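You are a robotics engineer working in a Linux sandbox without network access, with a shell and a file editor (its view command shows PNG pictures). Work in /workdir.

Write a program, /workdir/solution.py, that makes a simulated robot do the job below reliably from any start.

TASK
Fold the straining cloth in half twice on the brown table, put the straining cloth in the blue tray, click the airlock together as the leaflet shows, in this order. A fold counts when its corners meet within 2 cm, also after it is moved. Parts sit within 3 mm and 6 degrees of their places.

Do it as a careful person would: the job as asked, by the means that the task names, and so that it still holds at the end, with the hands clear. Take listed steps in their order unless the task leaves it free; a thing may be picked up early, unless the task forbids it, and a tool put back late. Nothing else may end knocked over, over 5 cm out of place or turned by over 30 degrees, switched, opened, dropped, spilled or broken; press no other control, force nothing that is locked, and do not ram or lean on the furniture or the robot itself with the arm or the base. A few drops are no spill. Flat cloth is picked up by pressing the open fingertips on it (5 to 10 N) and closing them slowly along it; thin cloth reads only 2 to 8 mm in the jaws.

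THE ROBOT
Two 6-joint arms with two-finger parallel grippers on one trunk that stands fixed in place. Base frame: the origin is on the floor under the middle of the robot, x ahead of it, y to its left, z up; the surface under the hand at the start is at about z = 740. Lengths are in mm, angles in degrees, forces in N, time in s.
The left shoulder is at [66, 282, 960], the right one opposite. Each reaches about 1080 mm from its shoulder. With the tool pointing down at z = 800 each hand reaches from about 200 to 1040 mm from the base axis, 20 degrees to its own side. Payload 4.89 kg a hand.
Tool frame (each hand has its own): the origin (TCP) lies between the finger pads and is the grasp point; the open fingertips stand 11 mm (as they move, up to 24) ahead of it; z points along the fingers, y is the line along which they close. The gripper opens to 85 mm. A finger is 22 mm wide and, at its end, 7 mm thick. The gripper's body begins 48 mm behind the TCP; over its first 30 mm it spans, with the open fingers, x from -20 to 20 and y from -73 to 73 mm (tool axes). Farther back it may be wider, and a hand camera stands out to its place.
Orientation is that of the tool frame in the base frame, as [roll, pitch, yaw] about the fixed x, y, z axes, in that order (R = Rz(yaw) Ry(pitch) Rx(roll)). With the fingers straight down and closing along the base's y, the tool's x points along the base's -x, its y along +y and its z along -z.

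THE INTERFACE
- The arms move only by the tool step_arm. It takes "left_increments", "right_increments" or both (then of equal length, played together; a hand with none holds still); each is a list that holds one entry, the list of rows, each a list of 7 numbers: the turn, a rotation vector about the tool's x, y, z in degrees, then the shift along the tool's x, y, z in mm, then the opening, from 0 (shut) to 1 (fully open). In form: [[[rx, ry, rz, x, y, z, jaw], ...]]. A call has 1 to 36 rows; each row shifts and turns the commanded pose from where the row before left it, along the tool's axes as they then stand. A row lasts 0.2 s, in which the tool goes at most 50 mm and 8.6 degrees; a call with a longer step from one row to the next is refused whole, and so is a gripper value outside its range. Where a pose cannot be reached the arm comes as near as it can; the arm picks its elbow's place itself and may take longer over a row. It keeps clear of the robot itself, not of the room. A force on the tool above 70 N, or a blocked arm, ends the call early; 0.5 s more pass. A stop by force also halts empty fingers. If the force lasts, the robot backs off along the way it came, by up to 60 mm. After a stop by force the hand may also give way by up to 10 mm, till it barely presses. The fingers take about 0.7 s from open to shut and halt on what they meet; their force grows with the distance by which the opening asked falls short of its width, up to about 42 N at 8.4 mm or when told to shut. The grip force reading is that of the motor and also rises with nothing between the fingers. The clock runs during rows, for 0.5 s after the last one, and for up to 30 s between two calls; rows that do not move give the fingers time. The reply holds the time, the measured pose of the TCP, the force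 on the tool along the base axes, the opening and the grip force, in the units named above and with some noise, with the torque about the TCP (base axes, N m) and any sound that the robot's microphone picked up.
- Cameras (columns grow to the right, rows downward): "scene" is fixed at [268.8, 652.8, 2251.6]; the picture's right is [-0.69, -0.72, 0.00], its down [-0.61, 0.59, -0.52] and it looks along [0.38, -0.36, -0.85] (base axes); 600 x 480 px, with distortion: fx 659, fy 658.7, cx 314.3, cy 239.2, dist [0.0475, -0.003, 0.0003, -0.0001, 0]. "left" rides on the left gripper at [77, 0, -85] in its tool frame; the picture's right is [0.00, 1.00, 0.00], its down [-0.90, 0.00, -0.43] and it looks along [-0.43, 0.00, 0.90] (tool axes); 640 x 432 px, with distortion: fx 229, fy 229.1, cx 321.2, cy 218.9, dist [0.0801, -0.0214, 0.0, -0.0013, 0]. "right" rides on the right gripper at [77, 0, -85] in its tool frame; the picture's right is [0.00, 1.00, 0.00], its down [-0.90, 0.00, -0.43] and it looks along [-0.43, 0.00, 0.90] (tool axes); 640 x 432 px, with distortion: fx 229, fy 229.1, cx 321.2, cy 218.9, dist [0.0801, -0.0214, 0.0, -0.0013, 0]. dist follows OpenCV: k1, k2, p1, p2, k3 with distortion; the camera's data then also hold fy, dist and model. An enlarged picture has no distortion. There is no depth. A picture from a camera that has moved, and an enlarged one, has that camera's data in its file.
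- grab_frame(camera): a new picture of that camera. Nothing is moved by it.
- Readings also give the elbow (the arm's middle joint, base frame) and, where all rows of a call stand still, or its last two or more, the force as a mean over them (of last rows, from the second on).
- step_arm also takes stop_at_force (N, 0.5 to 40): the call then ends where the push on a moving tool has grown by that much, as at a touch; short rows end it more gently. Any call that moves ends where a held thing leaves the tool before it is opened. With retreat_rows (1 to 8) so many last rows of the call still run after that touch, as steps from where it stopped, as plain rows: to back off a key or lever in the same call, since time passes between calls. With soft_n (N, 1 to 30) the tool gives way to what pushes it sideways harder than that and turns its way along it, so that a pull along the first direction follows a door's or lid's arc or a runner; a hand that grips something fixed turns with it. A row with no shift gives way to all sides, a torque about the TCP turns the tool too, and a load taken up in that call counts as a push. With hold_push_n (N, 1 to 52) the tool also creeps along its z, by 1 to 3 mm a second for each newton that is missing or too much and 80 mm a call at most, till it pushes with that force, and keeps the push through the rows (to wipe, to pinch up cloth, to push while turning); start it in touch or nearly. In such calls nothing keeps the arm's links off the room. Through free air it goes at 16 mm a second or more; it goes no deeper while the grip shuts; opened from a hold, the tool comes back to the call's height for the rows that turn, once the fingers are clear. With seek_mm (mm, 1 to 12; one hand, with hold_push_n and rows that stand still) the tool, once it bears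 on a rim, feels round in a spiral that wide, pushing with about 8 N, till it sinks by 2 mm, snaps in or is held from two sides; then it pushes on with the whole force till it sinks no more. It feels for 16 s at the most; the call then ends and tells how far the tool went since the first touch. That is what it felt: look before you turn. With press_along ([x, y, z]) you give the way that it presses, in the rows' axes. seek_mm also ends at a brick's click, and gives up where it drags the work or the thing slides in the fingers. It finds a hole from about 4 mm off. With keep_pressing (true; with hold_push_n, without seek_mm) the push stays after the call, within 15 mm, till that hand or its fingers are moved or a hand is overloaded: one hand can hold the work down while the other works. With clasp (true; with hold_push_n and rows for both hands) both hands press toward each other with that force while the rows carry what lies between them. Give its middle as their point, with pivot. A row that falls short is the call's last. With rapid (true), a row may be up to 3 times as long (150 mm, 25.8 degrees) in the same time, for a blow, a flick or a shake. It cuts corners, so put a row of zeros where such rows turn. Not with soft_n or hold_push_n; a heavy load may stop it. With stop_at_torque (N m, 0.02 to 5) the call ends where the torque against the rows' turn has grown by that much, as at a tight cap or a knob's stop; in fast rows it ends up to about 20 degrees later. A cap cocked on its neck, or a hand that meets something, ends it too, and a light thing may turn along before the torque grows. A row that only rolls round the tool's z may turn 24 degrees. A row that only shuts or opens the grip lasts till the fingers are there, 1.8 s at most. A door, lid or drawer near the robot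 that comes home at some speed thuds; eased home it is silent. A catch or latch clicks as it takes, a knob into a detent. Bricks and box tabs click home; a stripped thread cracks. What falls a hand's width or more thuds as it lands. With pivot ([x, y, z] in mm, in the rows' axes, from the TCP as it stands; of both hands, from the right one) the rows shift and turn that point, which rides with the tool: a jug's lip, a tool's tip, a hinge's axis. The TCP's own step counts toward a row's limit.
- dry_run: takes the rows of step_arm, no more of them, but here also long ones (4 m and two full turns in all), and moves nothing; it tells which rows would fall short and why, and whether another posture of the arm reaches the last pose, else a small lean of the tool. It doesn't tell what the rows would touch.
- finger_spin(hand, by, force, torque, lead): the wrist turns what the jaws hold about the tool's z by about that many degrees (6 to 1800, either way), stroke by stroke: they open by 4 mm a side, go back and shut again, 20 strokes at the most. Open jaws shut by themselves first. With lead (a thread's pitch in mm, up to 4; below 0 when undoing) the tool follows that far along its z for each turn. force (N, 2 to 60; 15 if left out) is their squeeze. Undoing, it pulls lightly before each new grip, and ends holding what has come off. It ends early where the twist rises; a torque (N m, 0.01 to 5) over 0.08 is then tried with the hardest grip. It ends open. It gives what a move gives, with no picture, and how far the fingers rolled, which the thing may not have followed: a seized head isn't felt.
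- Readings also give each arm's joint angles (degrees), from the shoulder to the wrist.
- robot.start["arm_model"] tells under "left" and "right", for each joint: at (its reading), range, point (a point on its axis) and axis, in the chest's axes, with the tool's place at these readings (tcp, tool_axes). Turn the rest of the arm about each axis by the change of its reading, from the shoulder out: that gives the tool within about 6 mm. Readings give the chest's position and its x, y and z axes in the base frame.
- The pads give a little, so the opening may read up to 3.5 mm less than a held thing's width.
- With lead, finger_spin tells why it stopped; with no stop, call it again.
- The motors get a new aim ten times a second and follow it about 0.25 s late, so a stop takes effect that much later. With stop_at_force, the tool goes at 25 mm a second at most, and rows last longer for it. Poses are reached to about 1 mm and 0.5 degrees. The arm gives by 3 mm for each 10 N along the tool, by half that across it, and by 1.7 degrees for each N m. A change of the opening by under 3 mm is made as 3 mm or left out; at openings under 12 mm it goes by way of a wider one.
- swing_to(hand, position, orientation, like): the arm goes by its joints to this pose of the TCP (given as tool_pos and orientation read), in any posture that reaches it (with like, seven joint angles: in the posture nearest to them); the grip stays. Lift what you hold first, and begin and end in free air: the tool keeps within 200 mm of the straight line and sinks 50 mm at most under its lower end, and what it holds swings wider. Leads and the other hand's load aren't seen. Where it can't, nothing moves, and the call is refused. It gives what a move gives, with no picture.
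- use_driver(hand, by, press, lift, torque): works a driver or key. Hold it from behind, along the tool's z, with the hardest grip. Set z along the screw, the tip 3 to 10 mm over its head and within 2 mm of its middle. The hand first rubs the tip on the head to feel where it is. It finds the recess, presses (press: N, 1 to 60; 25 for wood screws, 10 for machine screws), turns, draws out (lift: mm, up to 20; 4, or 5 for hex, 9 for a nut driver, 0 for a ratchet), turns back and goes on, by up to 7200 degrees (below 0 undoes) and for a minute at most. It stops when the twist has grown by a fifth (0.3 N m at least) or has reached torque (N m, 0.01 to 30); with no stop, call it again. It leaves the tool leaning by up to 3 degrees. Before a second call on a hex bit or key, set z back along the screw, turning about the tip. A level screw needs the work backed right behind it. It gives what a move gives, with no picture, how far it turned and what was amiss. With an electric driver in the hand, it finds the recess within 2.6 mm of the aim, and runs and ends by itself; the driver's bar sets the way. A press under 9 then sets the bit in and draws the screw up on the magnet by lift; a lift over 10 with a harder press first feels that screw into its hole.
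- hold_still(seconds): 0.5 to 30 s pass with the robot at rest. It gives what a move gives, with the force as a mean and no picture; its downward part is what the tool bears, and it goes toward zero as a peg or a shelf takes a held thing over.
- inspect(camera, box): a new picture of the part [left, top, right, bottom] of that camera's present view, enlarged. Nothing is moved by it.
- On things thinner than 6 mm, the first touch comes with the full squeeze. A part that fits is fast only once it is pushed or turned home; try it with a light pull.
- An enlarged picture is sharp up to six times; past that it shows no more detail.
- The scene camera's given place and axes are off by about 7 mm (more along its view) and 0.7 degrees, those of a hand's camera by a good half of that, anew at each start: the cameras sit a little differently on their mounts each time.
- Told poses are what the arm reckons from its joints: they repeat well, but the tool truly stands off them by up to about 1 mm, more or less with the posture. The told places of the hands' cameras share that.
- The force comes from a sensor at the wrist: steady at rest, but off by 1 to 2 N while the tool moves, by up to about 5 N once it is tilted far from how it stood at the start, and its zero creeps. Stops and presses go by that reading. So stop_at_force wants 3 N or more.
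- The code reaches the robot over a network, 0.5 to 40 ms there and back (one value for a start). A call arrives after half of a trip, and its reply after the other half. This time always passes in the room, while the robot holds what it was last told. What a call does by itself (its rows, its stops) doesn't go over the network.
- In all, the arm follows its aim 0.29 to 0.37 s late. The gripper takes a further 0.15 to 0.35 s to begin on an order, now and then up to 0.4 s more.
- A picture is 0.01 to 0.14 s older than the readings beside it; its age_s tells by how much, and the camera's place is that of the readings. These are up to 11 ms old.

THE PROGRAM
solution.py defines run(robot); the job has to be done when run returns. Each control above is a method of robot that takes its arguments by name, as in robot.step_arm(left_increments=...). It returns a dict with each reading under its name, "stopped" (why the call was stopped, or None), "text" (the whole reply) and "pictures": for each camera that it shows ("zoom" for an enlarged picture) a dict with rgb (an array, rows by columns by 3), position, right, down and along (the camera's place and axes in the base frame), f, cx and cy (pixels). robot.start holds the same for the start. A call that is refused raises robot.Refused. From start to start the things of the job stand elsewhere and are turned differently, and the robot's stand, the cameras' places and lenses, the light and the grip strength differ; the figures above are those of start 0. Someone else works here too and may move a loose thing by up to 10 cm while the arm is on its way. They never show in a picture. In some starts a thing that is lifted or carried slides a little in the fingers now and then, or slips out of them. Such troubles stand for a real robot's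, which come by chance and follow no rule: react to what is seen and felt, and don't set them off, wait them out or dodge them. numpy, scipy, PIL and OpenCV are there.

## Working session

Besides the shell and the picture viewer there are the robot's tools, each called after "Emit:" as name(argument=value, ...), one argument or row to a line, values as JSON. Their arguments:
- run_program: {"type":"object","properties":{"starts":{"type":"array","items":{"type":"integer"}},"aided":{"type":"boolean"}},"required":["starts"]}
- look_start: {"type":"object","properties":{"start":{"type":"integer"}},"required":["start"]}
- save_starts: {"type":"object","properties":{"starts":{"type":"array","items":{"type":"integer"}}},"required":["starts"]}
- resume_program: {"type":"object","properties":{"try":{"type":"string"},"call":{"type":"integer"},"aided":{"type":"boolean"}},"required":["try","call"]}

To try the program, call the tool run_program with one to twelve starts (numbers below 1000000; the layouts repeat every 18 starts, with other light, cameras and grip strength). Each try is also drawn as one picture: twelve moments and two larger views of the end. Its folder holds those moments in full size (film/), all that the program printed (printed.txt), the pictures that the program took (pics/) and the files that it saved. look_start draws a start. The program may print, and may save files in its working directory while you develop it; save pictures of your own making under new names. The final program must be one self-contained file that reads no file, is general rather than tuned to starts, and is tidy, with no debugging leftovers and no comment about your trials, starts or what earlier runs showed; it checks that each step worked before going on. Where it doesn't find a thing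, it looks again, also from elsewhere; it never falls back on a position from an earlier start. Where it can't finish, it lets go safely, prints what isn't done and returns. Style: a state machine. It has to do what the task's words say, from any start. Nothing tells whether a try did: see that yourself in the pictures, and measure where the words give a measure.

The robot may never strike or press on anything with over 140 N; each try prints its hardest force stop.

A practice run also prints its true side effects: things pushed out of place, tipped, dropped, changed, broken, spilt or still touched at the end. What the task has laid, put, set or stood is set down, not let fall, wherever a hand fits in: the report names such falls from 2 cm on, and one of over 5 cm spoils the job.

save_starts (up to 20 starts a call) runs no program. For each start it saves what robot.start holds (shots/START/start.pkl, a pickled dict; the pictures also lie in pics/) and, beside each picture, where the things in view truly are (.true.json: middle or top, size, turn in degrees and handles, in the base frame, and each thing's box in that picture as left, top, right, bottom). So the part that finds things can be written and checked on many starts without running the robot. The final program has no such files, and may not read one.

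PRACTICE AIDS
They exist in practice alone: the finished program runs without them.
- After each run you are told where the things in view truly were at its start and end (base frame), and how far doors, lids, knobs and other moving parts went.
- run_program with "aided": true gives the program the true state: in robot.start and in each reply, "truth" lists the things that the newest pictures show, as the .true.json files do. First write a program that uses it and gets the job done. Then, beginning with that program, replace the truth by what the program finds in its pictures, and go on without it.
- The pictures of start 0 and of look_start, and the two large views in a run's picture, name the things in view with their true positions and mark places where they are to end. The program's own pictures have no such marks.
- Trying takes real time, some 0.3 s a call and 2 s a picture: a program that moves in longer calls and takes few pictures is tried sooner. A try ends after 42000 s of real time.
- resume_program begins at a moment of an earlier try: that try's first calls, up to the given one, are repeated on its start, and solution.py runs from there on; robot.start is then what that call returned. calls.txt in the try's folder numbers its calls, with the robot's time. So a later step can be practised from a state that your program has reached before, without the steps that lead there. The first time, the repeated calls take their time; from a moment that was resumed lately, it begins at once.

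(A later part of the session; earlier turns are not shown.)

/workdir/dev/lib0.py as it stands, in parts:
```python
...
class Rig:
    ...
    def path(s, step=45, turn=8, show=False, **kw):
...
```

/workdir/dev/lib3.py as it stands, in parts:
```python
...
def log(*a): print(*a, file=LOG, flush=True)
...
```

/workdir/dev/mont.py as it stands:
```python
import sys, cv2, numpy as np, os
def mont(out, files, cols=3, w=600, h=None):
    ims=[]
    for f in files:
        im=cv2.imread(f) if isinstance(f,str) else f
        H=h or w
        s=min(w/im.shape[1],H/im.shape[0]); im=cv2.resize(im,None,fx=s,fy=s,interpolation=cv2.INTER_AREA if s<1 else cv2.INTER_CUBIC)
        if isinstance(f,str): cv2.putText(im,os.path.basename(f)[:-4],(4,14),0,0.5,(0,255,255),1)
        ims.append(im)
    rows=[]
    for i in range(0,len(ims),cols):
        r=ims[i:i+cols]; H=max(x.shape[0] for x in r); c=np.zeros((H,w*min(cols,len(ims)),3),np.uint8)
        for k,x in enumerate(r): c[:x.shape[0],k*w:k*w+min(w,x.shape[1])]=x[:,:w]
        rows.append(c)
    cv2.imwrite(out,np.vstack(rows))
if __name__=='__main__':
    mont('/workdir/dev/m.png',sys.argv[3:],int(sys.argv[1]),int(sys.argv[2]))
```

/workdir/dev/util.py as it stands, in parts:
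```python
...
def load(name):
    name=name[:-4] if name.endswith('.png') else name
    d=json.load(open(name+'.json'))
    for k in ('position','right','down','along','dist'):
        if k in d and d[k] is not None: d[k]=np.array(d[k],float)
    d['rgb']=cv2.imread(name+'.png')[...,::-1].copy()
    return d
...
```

View /workdir/dev/m.png

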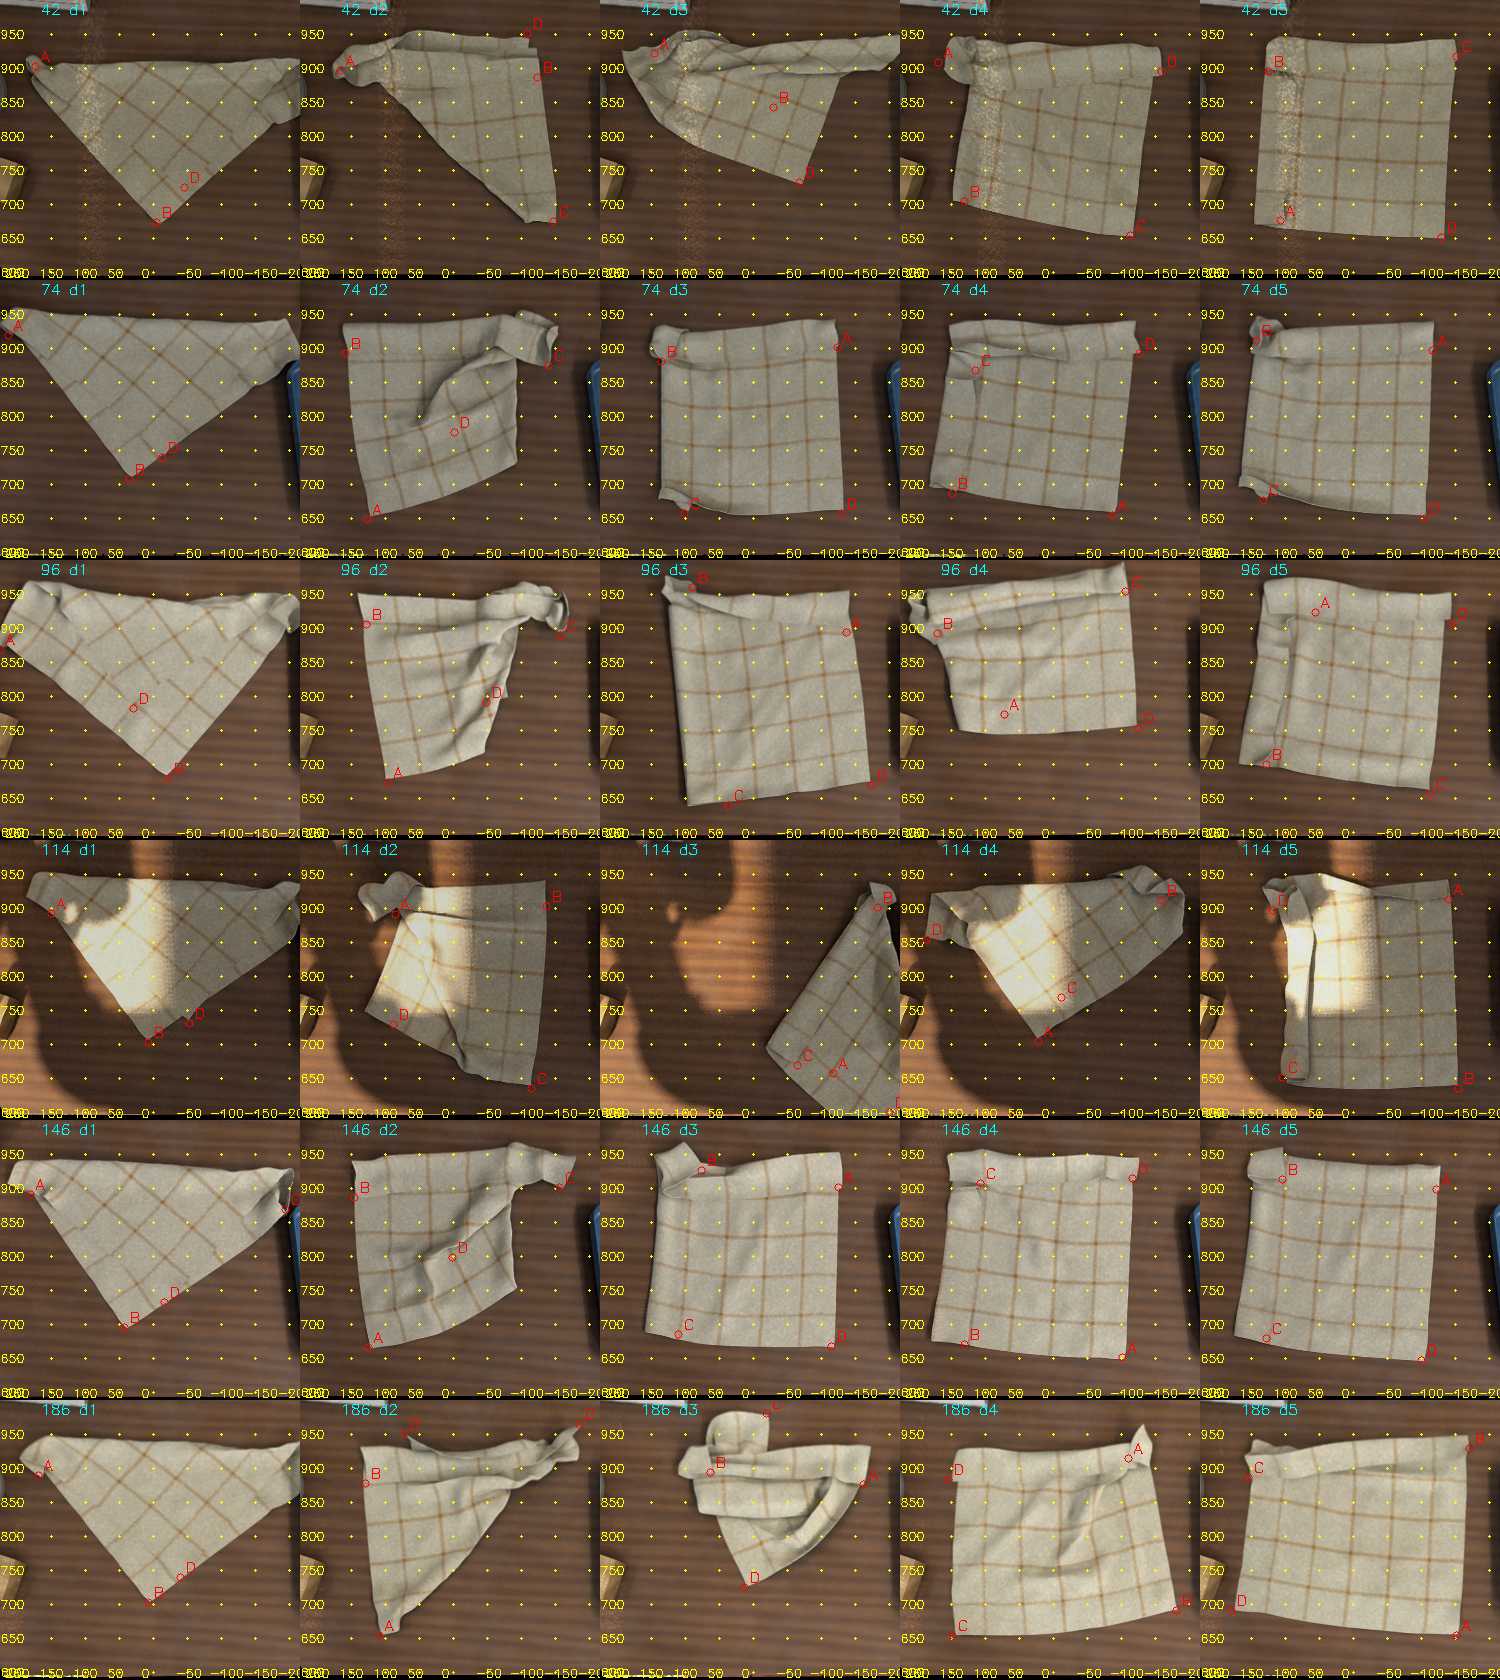

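```bash
cd /workdir; python3 - <<'E'
import re,numpy as np,json
for s in [2,24,56,128,168,200]:
    L=open(f'runs/007_start{s}/log.txt').read().split('\n')
    i=next(k for k,l in enumerate(L) if l.startswith('f1 pinched'))
    top=[l for l in L[:i] if re.match(r'd\dtop',l)][-1]; K=np.array(json.loads(top[6:top.index(']]')+2]))
    P=[np.array(json.loads(x)) for x in re.findall(r'[lr]: (\[[^\]]*\])',L[i])]
    f=[l for l in L if l.startswith('f1top')][0]; F=np.array(json.loads(f[6:f.index(']]')+2]))
    h=[l for l in L if l.startswith('f1hang')][0]; Hn=np.array(json.loads(h[7:]))
    near=np.argsort(K[:,0])[:2]; out=[]
    for p in P:
        a=min(near,key=lambda k:abs(K[k,1]-p[1])); b=min([k for k in range(4) if k not in near],key=lambda k:abs(K[k,1]-p[1]))
        e=(K[b]-K[a])[:2]; e/=np.linalg.norm(e); d=(p-K[a])[:2]
        out.append(f"aim {d@e:.0f} in {abs(d[0]*e[1]-d[1]*e[0]):.0f} hang dz {Hn[a,2]-Hn[b,2]:.0f} dy {Hn[a,1]-Hn[b,1]:.0f} laid {np.round(F[a]-F[b])[:2]}")
    print(s,L[0][10:15],out, round(np.linalg.norm(K[near[0]]-K[near[1]])))
E
python3 dev/mont.py 4 470 runs/007_start{2,24,56,168}/f1hang.png runs/007_start2/f2hang.png runs/007_start{56,168}/d1hang.png runs/007_start56/d2hang.png
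```

```text
2 W 48  ['aim 155 in 9 hang dz 33 dy -1 laid [32. -1.]', 'aim 153 in 16 hang dz 29 dy 3 laid [30.  6.]'] 328
24 W 60  ['aim 166 in 22 hang dz 33 dy 16 laid [36. 13.]', 'aim 164 in 9 hang dz 13 dy 12 laid [ 9. 14.]'] 335
56 W 48  ['aim 160 in 7 hang dz 3 dy 24 laid [ 4. 19.]', 'aim 160 in 16 hang dz -10 dy 10 laid [-8. 17.]'] 334
128 W 60  ['aim 161 in 15 hang dz -3 dy 30 laid [-5.  2.]', 'aim 159 in 13 hang dz 19 dy -3 laid [32. -3.]'] 334
168 W 48  ['aim 160 in 17 hang dz 10 dy 23 laid [23. 11.]', 'aim 158 in 15 hang dz 6 dy 4 laid [21.  4.]'] 335
200  W 72 ['aim 153 in 20 hang dz 33 dy 19 laid [27. 14.]', 'aim 154 in 20 hang dz 30 dy 16 laid [20. 14.]'] 333
```

View /workdir/dev/m.png

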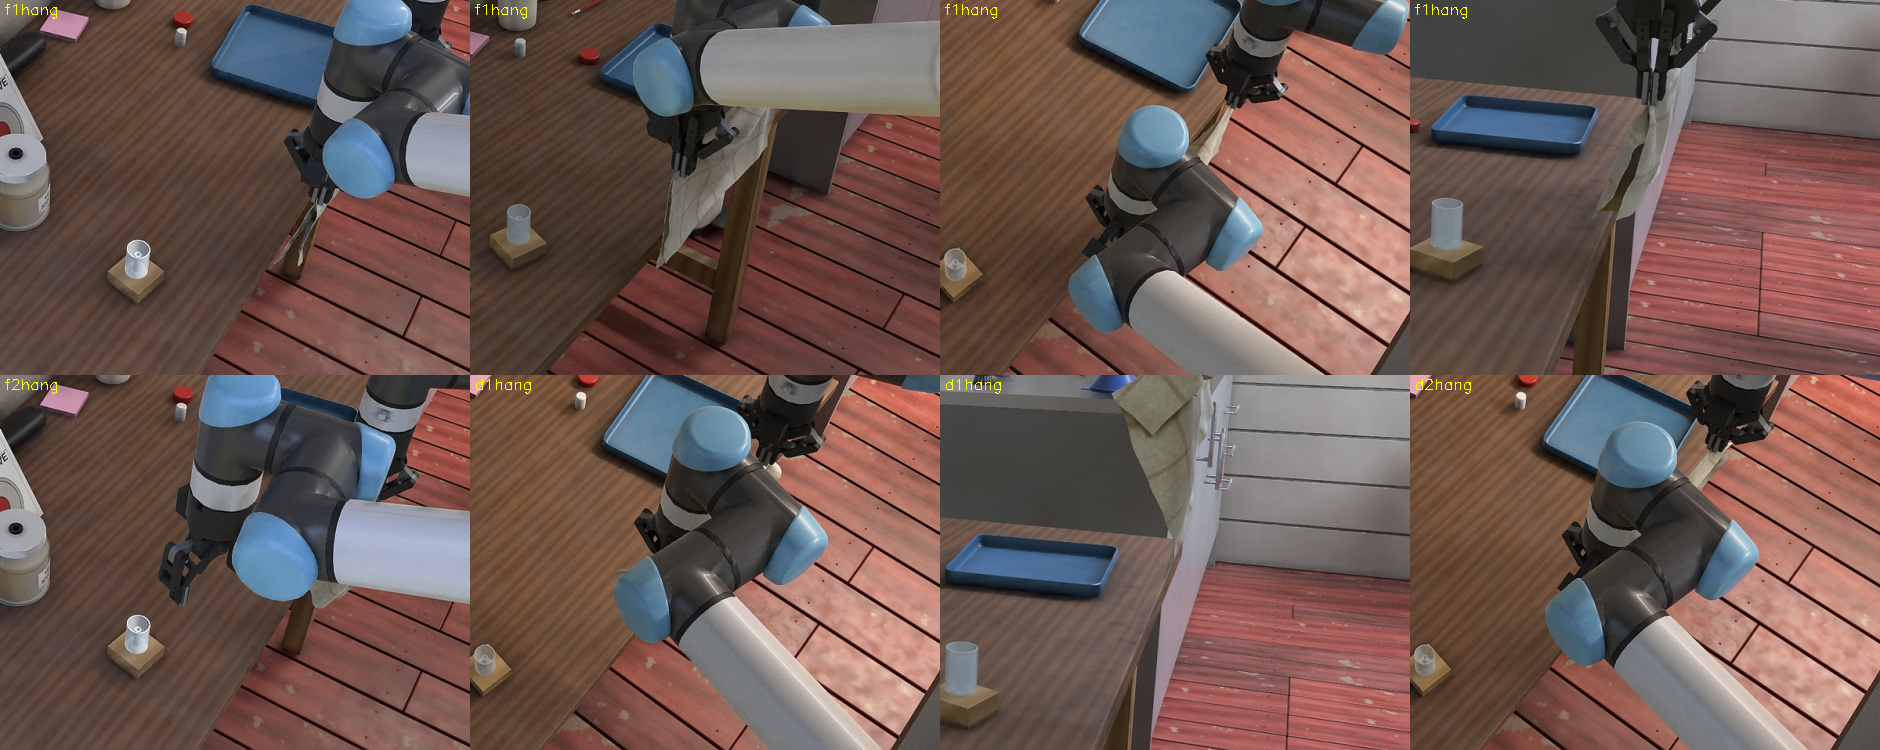

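```bash
cd /workdir; for s in 2 24 56 128 168 200; do grep -A1 "^f1top\|^d[23]top" runs/007_start$s/log.txt | grep -v "^--" | sed 's/\.0//g; s/corners.*//' | tr '\n' ' ' | cut -c1-520; echo; done; cat runs/007_start56/calls.txt | cut -c1-110 | sed -n '20,34p'
```

```text
d2top [[927, 185, 746], [891, -99, 755], [639, -180, 741], [600, 151, 741]] open 0.96 top 762 area 16    sides [286, 265, 333, 329] diag [465, 384]  d3top [[634, 175, 741], [631, -153, 741], [901, -156, 742], [902, 174, 742]] open 0.91 top 747 area 0.99    sides [328, 270, 330, 268] diag [425, 425]  f1top [[660, 179, 742], [654, -149, 742], [624, -155, 741], [628, 180, 741]] open 0.56 top 748 area 0.61    sides [328, 31, 335, 32] diag [336, 330]  

d2top [[651, 175, 741], [904, 147, 743], [899, -178, 747], [632, -159, 741]] open 0.88 top 757 area 0.97    sides [255, 325, 268, 335] diag [431, 409]  f1top [[660, 168, 742], [624, 155, 741], [646, -180, 741], [655, -166, 743]] open 0.52 top 764 area 0.57    sides [38, 336, 17, 334] diag [348, 322]  

d2top [[641, 184, 741], [906, 168, 742], [914, -158, 765], [636, -150, 741]] open 0.87 top 765 area 1    sides [265, 327, 279, 334] diag [438, 417]  f1top [[659, 195, 741], [655, 176, 741], [647, -157, 743], [639, -140, 746]] open 0.5 top 762 area 0.57    sides [19, 333, 19, 336] diag [352, 316]  

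d2top [[651, 195, 741], [895, 169, 742], [901, -158, 744], [636, -139, 741]] open 0.86 top 757 area 0.96    sides [245, 327, 266, 334] diag [433, 402]  f1top [[683, 198, 742], [688, 196, 741], [638, -136, 741], [670, -139, 744]] open 0.49 top 770 area 0.55    sides [5, 336, 32, 337] diag [337, 335]  

d2top [[639, 159, 741], [905, 140, 742], [915, -180, 755], [636, -176, 741]] open 0.87 top 758 area 0.95    sides [267, 320, 279, 335] diag [437, 415]  f1top [[689, 174, 741], [666, 163, 741], [649, -167, 741], [670, -163, 745]] open 0.51 top 760 area 0.57    sides [25, 330, 22, 338] diag [343, 326]  

d2top [[661, 177, 741], [913, 162, 742], [917, -166, 744], [661, -156, 741]] open 0.83 top 758 area 0.88    sides [252, 328, 256, 333] diag [428, 406]  f1top [[676, 187, 741], [649, 173, 741], [657, -157, 741], [677, -143, 744]] open 0.5 top 757 area 0.54    sides [30, 330, 25, 330] diag [345, 317]  

20 46.5 s inspect
21 46.5 s inspect
22 51.2 s step_arm
23 52.5 s step_arm
24 52.5 s inspect
25 57.6 s step_arm
26 60.4 s step_arm
27 62.1 s step_arm
28 63.4 s step_arm
29 66.5 s step_arm
30 66.5 s inspect
31 70.8 s step_arm
32 78.7 s step_arm
33 79.8 s step_arm
34 79.8 s inspect
```

```bash
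cd /workdir; python3 - <<'E'
import sys; sys.path.insert(0,'/workdir/dev')
from util import *
ims=[]
for f in ['007_start56/d2l0','007_start56/f1r0','007_start2/f2r1','007_start168/f2l2','007_start24/f1r0','007_start168/d2r0']:
    ims.append(load('runs/'+f)['rgb'][...,::-1].copy())
mont('/workdir/dev/m.png',ims,3,600)
E
```

```text
(no output)
```

View /workdir/dev/m.png

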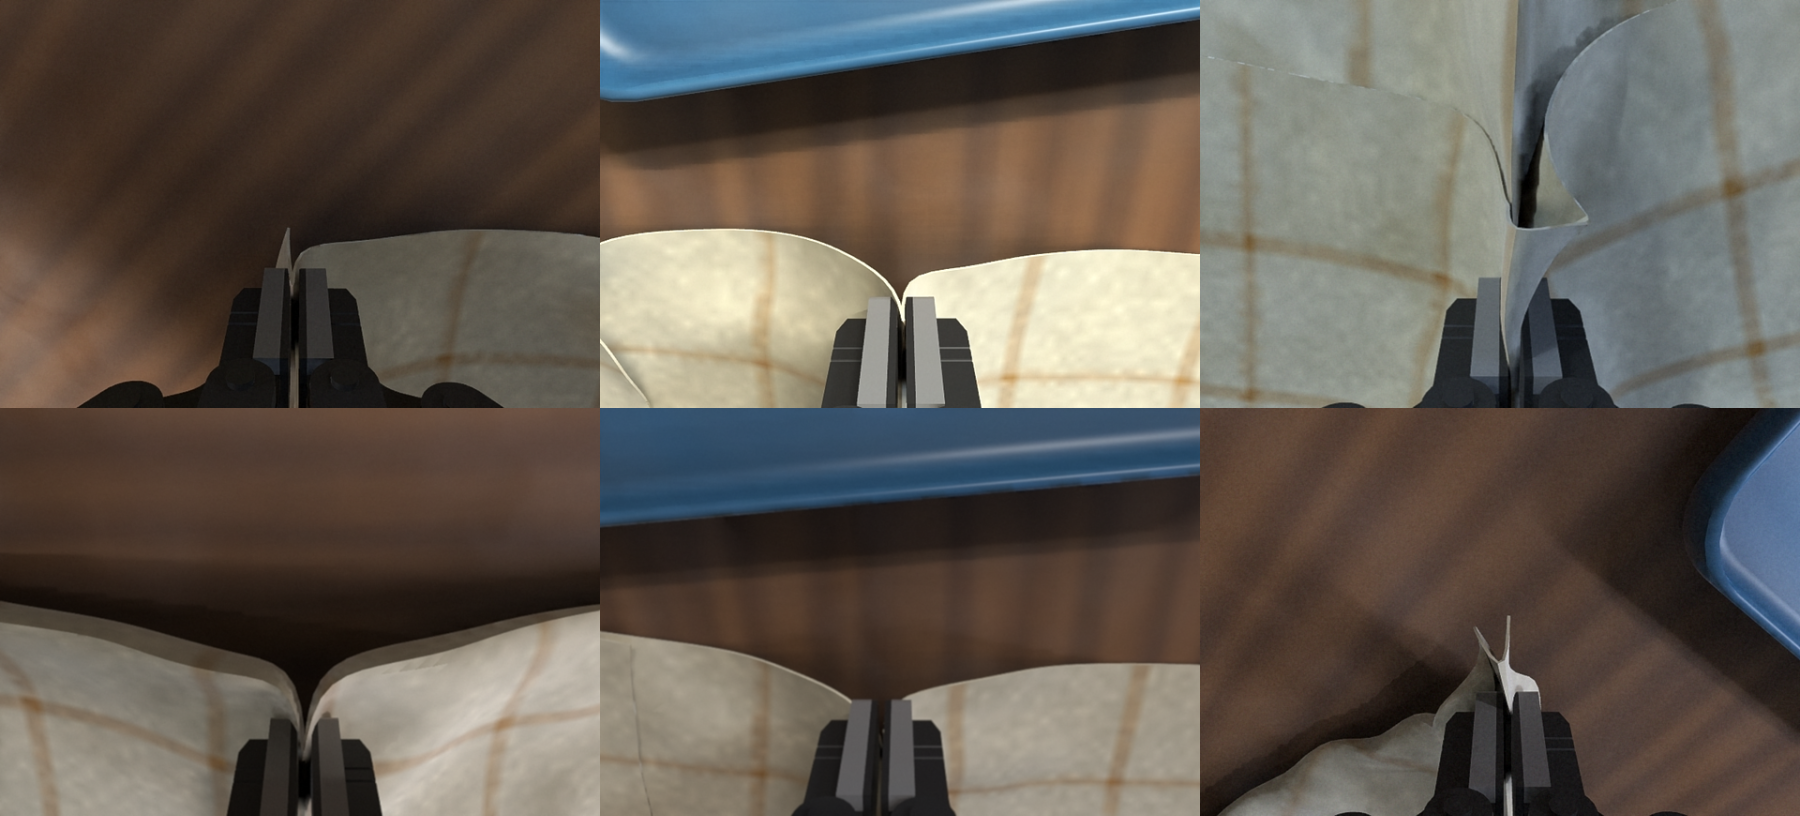

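```bash
cd /workdir; ls; ls dev; cat dev/lib0.py; cat dev/lib3.py
```

```text
dev
pics
runs
shots
solution.py
start0
e1.py
e2.py
e3.py
e4.py
e5.py
leaf.png
lib0.py
lib1.py
lib2.py
lib3.py
m.png
mock.py
mont.py
sc0.png
sc1.png
sc2.png
t1.py
util.py
v1.py
import numpy as np, cv2, time, pickle, json
from scipy.spatial.transform import Rotation as Rot, Slerp

def rpy(o): return Rot.from_euler('xyz', o, degrees=True).as_matrix()
DOWN = rpy([180, 0, 180])
def rz(a): return Rot.from_euler('z', a, degrees=True).as_matrix()
def ry(a): return Rot.from_euler('y', a, degrees=True).as_matrix()
def rx(a): return Rot.from_euler('x', a, degrees=True).as_matrix()

class Rig:
    def __init__(s, robot):
        s.r = robot; s.last = robot.start; s.n = 0
        s.jaw = {h: min(1, robot.start[h + '_width'] / 85) for h in ('left', 'right')}
        for h in s.jaw:
            if robot.start[h + '_width'] < 10: s.jaw[h] = 0.0
    def pos(s, h): return np.array(s.last[h + '_tool_pos'], float)
    def rot(s, h): return rpy(s.last[h + '_orientation'])
    def take(s, rep):
        s.last = {**s.last, **rep}; return rep
    def rows(s, h, ways, counts):
        p, R, j = s.pos(h), s.rot(h), s.jaw[h]; out = []
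        for (p1, R1, j1), n in zip(ways, counts):
            p1 = p if p1 is None else np.array(p1, float); R1 = R if R1 is None else R1
            j = j if j1 is None else j1
            rv = Rot.from_matrix(R.T @ R1).as_rotvec() / n; dp = (p1 - p) / n
            for k in range(n):
                out.append([*np.degrees(rv), *(R.T @ dp), j]); R = R @ Rot.from_rotvec(rv).as_matrix()
            p = p1
        s.jaw[h] = j
        return [[float(v) for v in r] for r in out]
    def path(s, step=45, turn=8, show=False, **kw):
        plans = {h: kw.pop(h) for h in ('left', 'right') if h in kw}
        counts = None
        for h, ways in plans.items():
            p, R = s.pos(h), s.rot(h); c = []
            for p1, R1, j in ways:
                p1 = p if p1 is None else np.array(p1, float); R1 = R if R1 is None else R1
                c.append(max(1, int(np.ceil(np.linalg.norm(p1 - p) / step)), int(np.ceil(np.degrees(Rot.from_matrix(R.T @ R1).magnitude()) / turn))))
                p, R = p1, R1
            counts = c if counts is None else np.maximum(counts, c)
        rows = {h: s.rows(h, w, counts) for h, w in plans.items()}
        N = int(sum(counts)); t0 = time.time()
        for a in range(0, N, 36):
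            rep = s.take(s.r.step_arm(**{h + '_increments': [r[a:a + 36]] for h, r in rows.items()}, **kw))
            if rep['stopped']: break
        for h in plans: s.report(h, rep)
        if show: print(rep['text'])
        return rep
    def report(s, h, rep):
        print(f"t={s.last['time_s']} {h} p={s.last[h+'_tool_pos']} o={s.last[h+'_orientation']} F={s.last[h+'_contact_force']} w={s.last[h+'_width']} g={s.last[h+'_gripper_force']} stop={rep['stopped']}")
    def go(s, h, p=None, R=None, jaw=None, **kw): return s.path(**{h: [(p, R, jaw)]}, **kw)
    def still(s, h, n, jaw=None, **kw):
        if jaw is not None: s.jaw[h] = jaw
        rep = s.take(s.r.step_arm(**{h + '_increments': [[[0, 0, 0, 0, 0, 0, s.jaw[h]]] * n]}, **kw)); s.report(h, rep); return rep
    def save(s, name, pic, rep=None):
        cv2.imwrite(name + '.png', np.asarray(pic['rgb'])[..., ::-1])
        d = {k: (np.asarray(v).tolist() if k != 'model' else v) for k, v in pic.items() if k != 'rgb'}
        if rep is not None and 'truth' in rep: d['truth'] = rep['truth']
        d['state'] = {k: v for k, v in s.last.items() if k.startswith(('left_', 'right_'))}
        json.dump(d, open(name + '.json', 'w'))
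    def grab(s, cam, name=None):
        rep = s.r.grab_frame(camera=cam); pic = rep['pictures'][cam]
        if 'truth' in rep: s.last['truth'] = rep['truth']
        if name: s.save(name, pic, rep)
        return pic
    def zoom(s, cam, box, name=None):
        rep = s.r.inspect(camera=cam, box=[int(round(b)) for b in box]); pic = rep['pictures']['zoom']
        if name: s.save(name, pic, rep)
        return pic
    def cloth(s):
        for t in s.last.get('truth', []):
            if t['name'] == 'straining cloth': return t

def project(pic, P):
    d = np.atleast_2d(np.asarray(P, float)) - pic['position']
    z = d @ pic['along']; x = d @ pic['right'] / z; y = d @ pic['down'] / z
    if pic.get('dist') is not None:
        k1, k2, p1, p2, k3 = pic['dist']; r2 = x * x + y * y; g = 1 + k1 * r2 + k2 * r2 ** 2 + k3 * r2 ** 3
        x, y = x * g + 2 * p1 * x * y + p2 * (r2 + 2 * x * x), y * g + p1 * (r2 + 2 * y * y) + 2 * p2 * x * y
    return np.stack([pic['f'] * x + pic['cx'], pic.get('fy', pic['f']) * y + pic['cy']], -1)

def box_at(pic, P, half):
    u = project(pic, P)[0]; z = (np.asarray(P) - pic['position']) @ pic['along']; r = half * pic['f'] / z
    H, W = pic['rgb'].shape[:2]
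    return [max(0, u[0] - r), max(0, u[1] - r), min(W, u[0] + r), min(H, u[1] + r)]

BASE = {'left': np.array([60, 420, 960.]), 'right': np.array([60, -420, 960.])}
def stretch(h, p, R):
    w = np.asarray(p, float) - 242 * R[:, 2] - BASE[h]; side = 1 if h == 'left' else -1
    a = np.arctan2(w[1], w[0]) + side * np.arcsin(133 / np.hypot(*w[:2]))
    out = np.array([np.cos(a), np.sin(a), 0]); n = np.array([-out[1], out[0], 0])
    a5 = np.cross(R[:, 2], n); a5 /= np.linalg.norm(a5)
    q = w - 100 * a5
    return float(np.hypot(q @ out, q[2]))

def tool(yaw, lean=0.0, toward=None):
    """fingers down, camera looking toward yaw; leaned so the fingers point toward the heading `toward`"""
    t = yaw if toward is None else toward
    return rz(t) @ ry(-lean) @ rz(-t) @ rz(yaw) @ DOWN

def tipz(w): return 24 - 13 * (w / 85) ** 2.6

def pinch(g, h, xy, R, w=40, push=7, z0=790, step=4):
    zt = R[:, 2]
    P = np.array([xy[0], xy[1], 740.])
    g.go(h, P - zt * (z0 - 740 + 22), R, w / 85)
    g.go(h, P - zt * 30, R, step=20)
    g.go(h, P - zt * 15, R, step=2.5, stop_at_force=4)
    rows = [[0, 0, 0, 0, 0, 0, w / 85]] * 2 + [[0, 0, 0, 0, 0, 0, x / 85] for x in np.arange(w - step, 11, -step)] + [[0, 0, 0, 0, 0, 0, 0]] * 4
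    rep = g.take(g.r.step_arm(**{h + '_increments': [rows]}, hold_push_n=push)); g.jaw[h] = 0.0
    g.report(h, rep)
    return rep

def sc(g, name, P=(780, 0, 850), half=330):
    g.zoom('scene', box_at(g.scene, P, half), name)
    print(name, g.cloth())

def ortho(pic, x0, x1, y0, y1, z=740, res=1.0):
    """picture of the plane z; rows run toward -x, columns toward -y (as the robot would see it)"""
    X, Y = np.meshgrid(np.arange(x1, x0, -res), np.arange(y1, y0, -res), indexing='ij')
    uv = project(pic, np.stack([X.ravel(), Y.ravel(), np.full(X.size, z)], -1)).astype(np.float32).reshape(*X.shape, 2)
    return cv2.remap(np.asarray(pic['rgb']), uv[..., 0], uv[..., 1], cv2.INTER_LINEAR)
import os
HANDS = ('left', 'right'); SIDE = {'left': 1, 'right': -1}
LOG = open('log.txt', 'w')
def log(*a): print(*a, file=LOG, flush=True)
def u(a): return np.array([np.cos(np.radians(a)), np.sin(np.radians(a))])
def head(v): return float(np.degrees(np.arctan2(v[1], v[0])))
def wrap(a): return (a + 180) % 360 - 180
def half(a, mid=0): return (a - mid + 90) % 180 - 90 + mid
def tcp(tip, R): return np.asarray(tip, float) - 24 * R[:, 2]
def tip(g, h): return g.pos(h) + 24 * g.rot(h)[:, 2]
def unit(v): return v / np.linalg.norm(v)
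def perp(v): return np.array([-v[1], v[0]])
def posed(h, p, yaw, lean=0, toward=None, axis=False):
    t = head(np.asarray(p[:2]) - BASE[h][:2]) if toward is None else toward
    if axis: t = yaw if abs(wrap(yaw - t)) < 90 else yaw + 180
    for l in range(lean, 56, 2):
        R = tool(yaw, l, t)
        if stretch(h, tcp(p, R), R) < 806: break
    return R
def leaned(h, p, yaw, lean, toward):
    for l in np.arange(lean, -30, -1.0):
        R = tool(yaw, l, toward)
        if stretch(h, tcp(p, R), R) < 808: break
    return R
def quiet(g, h, rep):
    if rep['stopped']: log('   stopped:', rep['stopped'][:100])
Rig.report = quiet
def show(g, tag):
    log(f"{tag} t={g.last['time_s']} rt={time.time()-g.t0:.0f} " + ' '.join(f"{h[0]}: {np.round(tip(g,h)).astype(int).tolist()} F={g.last[h+'_contact_force']} w={g.last[h+'_width']} g={g.last[h+'_gripper_force']}" for h in HANDS))
def tips(g, step=45, **kw):
    """hand=[(tip, yaw or R, width)]"""
    ways = {}
    for h in HANDS:
        if h in kw:
            ways[h] = []
            for p, y, w in kw.pop(h):
                R = y if isinstance(y, np.ndarray) else posed(h, p, y)
                ways[h].append((tcp(p, R), R, None if w is None else w / 85))
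    rep = g.path(step=step, **ways, **kw)
    for l in rep['text'].split('\n'):
        if 'out of reach' in l or 'would meet' in l: log('   ', l[:200])
    return rep
def view(g, h, pts, name):
    if not hasattr(g, 'cam'):
        g.cam = {'scene': (g.r.start['pictures']['scene'], {})}
        for k in HANDS:
            p = g.r.start['pictures'][k]; R, t = rpy(g.r.start[k + '_orientation']), np.array(g.r.start[k + '_tool_pos'])
            g.cam[k] = (p, {a: R.T @ (p[a] - (t if a == 'position' else 0)) for a in ('position', 'right', 'down', 'along')})
    p = dict(g.cam[h][0])
    if h != 'scene':
        R, t = g.rot(h), g.pos(h); p.update({k: R @ v + (t if k == 'position' else 0) for k, v in g.cam[h][1].items()})
    uv = project(p, pts)
    rep = g.r.inspect(camera=h, box=[int(v) for v in [*np.maximum(uv.min(0), 0), *np.minimum(uv.max(0), p['rgb'].shape[1::-1])]])
    if 'truth' in rep: g.last['truth'] = rep['truth']; g.things.update({t['name']: t for t in rep['truth']})
    g.save(name, rep['pictures']['zoom'], rep)
    return rep['pictures']['zoom']
def side(g, name, P=(680, 0, 850), r=230):
    view(g, 'scene', [np.array(P) + r * np.array([a, b, c]) for a in (-.7, .7) for b in (-.8, .8) for c in (-.7, .7)], name)
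    log(name, g.things['straining cloth'].get('own_corners'))
X0, X1, Y0, Y1 = 596, 1010, -260, 260
def segment(pic, boxes=()):
    o = cv2.GaussianBlur(ortho(pic, X0, X1, Y0, Y1, 742, 1.0).astype(np.float32), (0, 0), 1) + 4
    rg = np.log(o[..., 0] / o[..., 1]); ok = o.sum(2) > 20; ok[X1 - 606:] = False
    wood = np.percentile(rg[ok], 75)
    m = (ok & (rg < wood - 0.115) & (rg > wood - 0.40)).astype(np.uint8)
    for P in boxes:
        q = pic['position'] + (P - pic['position']) * ((742 - pic['position'][2]) / (P[:, 2] - pic['position'][2]))[:, None]
        cv2.fillConvexPoly(m, cv2.convexHull(np.stack([Y1 - q[:, 1], X1 - q[:, 0]], -1).astype(np.int32)), 0)
    m = cv2.morphologyEx(m, cv2.MORPH_CLOSE, np.ones((5, 5), np.uint8)); m = cv2.morphologyEx(m, cv2.MORPH_OPEN, cv2.getStructuringElement(cv2.MORPH_ELLIPSE, (5, 5)))
    c = max(cv2.findContours(m, cv2.RETR_EXTERNAL, cv2.CHAIN_APPROX_NONE)[0], key=cv2.contourArea)[:, 0].astype(float)
    return np.stack([X1 - c[:, 1], Y1 - c[:, 0]], -1)
class Shape:
    def __init__(s, c):
        if cv2.contourArea(c.astype(np.float32), True) < 0: c = c[::-1]
        from scipy.ndimage import gaussian_filter1d
        c = gaussian_filter1d(c, 1.5, axis=0, mode='wrap'); c = np.vstack([c, c[:1]])
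        d = np.r_[0, np.cumsum(np.linalg.norm(np.diff(c, axis=0), axis=1))]; t = np.arange(0, d[-1], 1.0)
        s.c = c = np.stack([np.interp(t, d, c[:, k]) for k in (0, 1)], -1); s.n = len(c)
        s.area = cv2.contourArea(c.astype(np.float32))
        def turn(k):
            a, b = c - np.roll(c, k, 0), np.roll(c, -k, 0) - c
            return np.degrees(np.arctan2(a[:, 0] * b[:, 1] - a[:, 1] * b[:, 0], (a * b).sum(1)))
        s.turn = turn(28); s.sharp = turn(9); v = s.turn + 0.5 * s.sharp
        s.corners = [i for i in range(s.n) if s.turn[i] > 38 and v[i] >= v[np.arange(i - 22, i + 23) % s.n].max()]
    def inside(s, p): return cv2.pointPolygonTest(s.c.astype(np.float32), (float(p[0]), float(p[1])), True)
    def arc(s, i, j): return s.c[(i + np.arange((j - i) % s.n + 1)) % s.n]
    def edges(s):
        out = []
        for i in s.corners:
            for j in s.corners:
                d = np.linalg.norm(s.c[j] - s.c[i])
                if not 150 < d < 345: continue
                a = s.arc(i, j); bulge = ((s.c[i] - a) @ perp(unit(s.c[j] - s.c[i]))).max()
                if len(a) > 0.55 * s.n: continue
                q = sum(-0.6 * abs(s.turn[k] - 90) + 0.5 * min(s.sharp[k], 75) for k in (i, j))
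                out.append((min(d, 315) - 1.5 * max(0, bulge - 8) + q, i, j, d, bulge))
        return sorted(out, reverse=True)
    def spot(s, corner, close, w, margin=5):
        """the nearest place to the corner where both fingertips stand on the cloth"""
        e = perp(close); best = None
        G = np.array([(a, b) for a in range(-90, 91, 3) for b in range(-90, 91, 3)], float); G = G[np.argsort(np.hypot(*G.T))]
        for d in G:
            p = corner + d
            if s.inside(p) > 8 and all(s.inside(p + k * (w / 2 + 4) * close + m * e) >= margin for k in (-1, 1) for m in (-7, 7)): return p
        return s.c.mean(0)
def hulls(g):
    out = []
    for n, t in g.things.items():
        if any(k in n for k in ('jar', 'block', 'chamber', 'bell', 'leaflet')) and 'size' in t:
            m = np.array(t['centre'], float); sx, sy, sz = t['size']
            if 'leaflet' in n: continue
            r = max(sx, sy) / 2 * (1.3 if 'block' in n else 1) + 7
            out.append(np.array([[m[0] + r * np.cos(a), m[1] + r * np.sin(a), z] for a in np.arange(0, 6.3, .3) for z in (740, m[2] + sz / 2 + 3)]))
    return out
def top(g, name):
    if type(g.r).__name__ == 'Mock': g.r.pretend(name)
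    if max(abs(y) for y in getattr(g, 'yaw', {0: 0}).values()) > 130: tips(g, **{h: [(tip(g, h) + [-30, SIDE[h] * 60, 60], y / 2, None)] for h, y in g.yaw.items()})
    g.path(left=[([640, 330, 1010], tool(-20), 1)], right=[([742, g.yc - 70, 1085], tool(0, 9), 1)])
    pic = view(g, 'right', [[x, y, 740] for x in (X0, X1) for y in (g.yc - 225, g.yc + 225)], name)
    c = g.things['straining cloth']; S = Shape(segment(pic, hulls(g)))
    k = np.array(c['own_corners']); log(name, c['own_corners'], 'open', c['lies_open'], 'top', c['top_z'], 'area', round(S.area / 320 ** 2, 2))
    log('   sides', [round(float(np.linalg.norm(k[i] - k[(i + 1) % 4]))) for i in range(4)], 'diag', [round(float(np.linalg.norm(k[i] - k[i + 2]))) for i in range(2)], 'corners', [(np.round(S.c[i]).astype(int).tolist(), round(S.turn[i])) for i in S.corners])
    return S
def close_rows(g, w, n):
    ws = [w] * 2 + list(np.linspace(w, 12, n + 1)[1:]) + [0] * 4
    return [[0, 0, 0, g.dither * (-1) ** k * (1 < k < n + 2), 0, 0, float(x) / 85] for k, x in enumerate(ws)]
def pinch(g, spec, tag, need=1.4, floor=740):
    """spec: hand -> (xy, yaw, w); tries again with the hand that came up empty"""
    todo = dict(spec); first = True
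    for attempt in range(3):
        Rs = {h: posed(h, [*xy, 800], yaw) for h, (xy, yaw, w) in todo.items()}
        ways = {}
        for h, (xy, yaw, w) in todo.items():
            z = floor + 2 - (24 - tipz(w))
            ways[h] = ([((tip(g, h) + [*xy, 960]) / 2, yaw / 2, w), ([*xy, 900], yaw, w)] if first else []) + [([*xy, 790], Rs[h], w), ([*xy, z + 22], Rs[h], w), ([*xy, z + 8], Rs[h], w), ([*xy, z + 2], Rs[h], w)]
        if not first:
            for h, (xy, yaw, w) in todo.items(): g.still(h, 1, w / 85)
        tips(g, **ways); first = False
        n = int(max((w - 12) // g.cstep for _, _, w in todo.values()))
        t0 = g.last['time_s']
        g.take(g.r.step_arm(**{h + '_increments': [close_rows(g, w, n)] for h, (_, _, w) in todo.items()}, hold_push_n=g.push))
        for h in todo: g.jaw[h] = 0.0
        show(g, f"{tag} pinched in {g.last['time_s']-t0:.1f}")
        tips(g, step=15, **{h: [(tip(g, h) + [0, 0, 28], Rs[h], None)] for h in todo})
        for h in todo:
            log(f"PINCH {tag} try{attempt} {h} open={todo[h][2]} w={g.last[h+'_width']} g={g.last[h+'_gripper_force']}")
            g.zoom(h, [200, 110, 440, 300], f'{tag}{h[0]}{attempt}')
        todo = {h: (xy, yaw, min(84, w + 12)) for h, (xy, yaw, w) in todo.items() if g.last[h + '_width'] < need}
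        if not todo: return True
    return False
def let_go(g, hands, way, w=22, wipe=0, lean=0):
    g.take(g.r.step_arm(**{h + '_increments': [[[0, 0, 0, 0, 0, 0, w / 85]]] for h in hands}))
    for h in hands: g.jaw[h] = w / 85
    d = np.array([*way, 0]) * wipe
    tips(g, step=20, **{h: [(p, leaned(h, p, g.yaw[h], lean, head(-way)), None) for p in (tip(g, h) + d + [0, 0, 1], tip(g, h) + d + [0, 0, 45])] for h in hands})
    tips(g, **{h: [(tip(g, h) * [1, 1, 0] + [-20, 0, 890], g.yaw[h], None)] for h in hands})
def over_edge(g, tag, hang, end, taut, lean=0, wipe=0, hands=HANDS):
    """lift what the hands hold, let it hang before the table and draw it back on over the edge"""
    yc = g.yc; T = {h: tip(g, h) for h in hands}; mid = np.mean(list(T.values()), 0)
    if len(hands) == 2:
        r = np.linalg.norm((T['left'] - T['right'])[:2]) / 2; turn = wrap(90 - head(T['left'] - T['right']))
    else: r, turn = 0, wrap(half(g.yaw[hands[0]] + g.turn1) - g.yaw[hands[0]]) if g.turn1 else 0
    Y0 = dict(g.yaw)
    def at(h, x, y, z, f, r): return [*(np.array([x, y]) + SIDE[h] * r * u(90 - (1 - f) * turn)), 740 + z], Y0[h] + f * turn, None
    def via(pts, r, **kw): return tips(g, **{h: [at(h, x, y, z, f, r) for x, y, z, f in pts] for h in hands}, **kw)
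    pts = [(mid[0], mid[1], hang * 0.45, 0)]
    if abs(turn) > 25: pts += [(mid[0] + (545 - mid[0]) * f / 2, mid[1] + (yc - mid[1]) * f, hang * (0.7 + 0.3 * f), f) for f in (0.25, 0.5, 0.75, 1)]
    via(pts + [(545, yc, hang + 10, 1)], max(r - 2, 0))
    for h in hands: g.yaw[h] = Y0[h] + turn
    if taut:
        tips(g, step=4, stop_at_force=3, **{h: [([545, yc + SIDE[h] * min(r + 80, 180), 750 + hang], g.rot(h), None)] for h in HANDS})
        r = np.linalg.norm(tip(g, 'left') - tip(g, 'right')) / 2 - 5
    show(g, f'{tag} hangs span={2*r:.0f} turn={turn:.0f}'); side(g, tag + 'hang', (560, yc, 740 + hang / 2))
    ways = {}
    for h in hands:
        ways[h] = [at(h, x, yc, z, 1, max(r - 1, 0)) for x, z in ((545, 70), (590, 28), (end - 90, 22))]
        for x, z, l in ((end - 25, 14, lean * .7), (end, 6 + lean / 8, lean)):
            p, y, _ = at(h, x, yc, z, 1, max(r - 1, 0)); ways[h].append((p, leaned(h, p, y, l, 180), None))
    tips(g, step=g.drag, **ways); show(g, tag + ' laid')
    let_go(g, hands, u(0), wipe=wipe, lean=lean)
```

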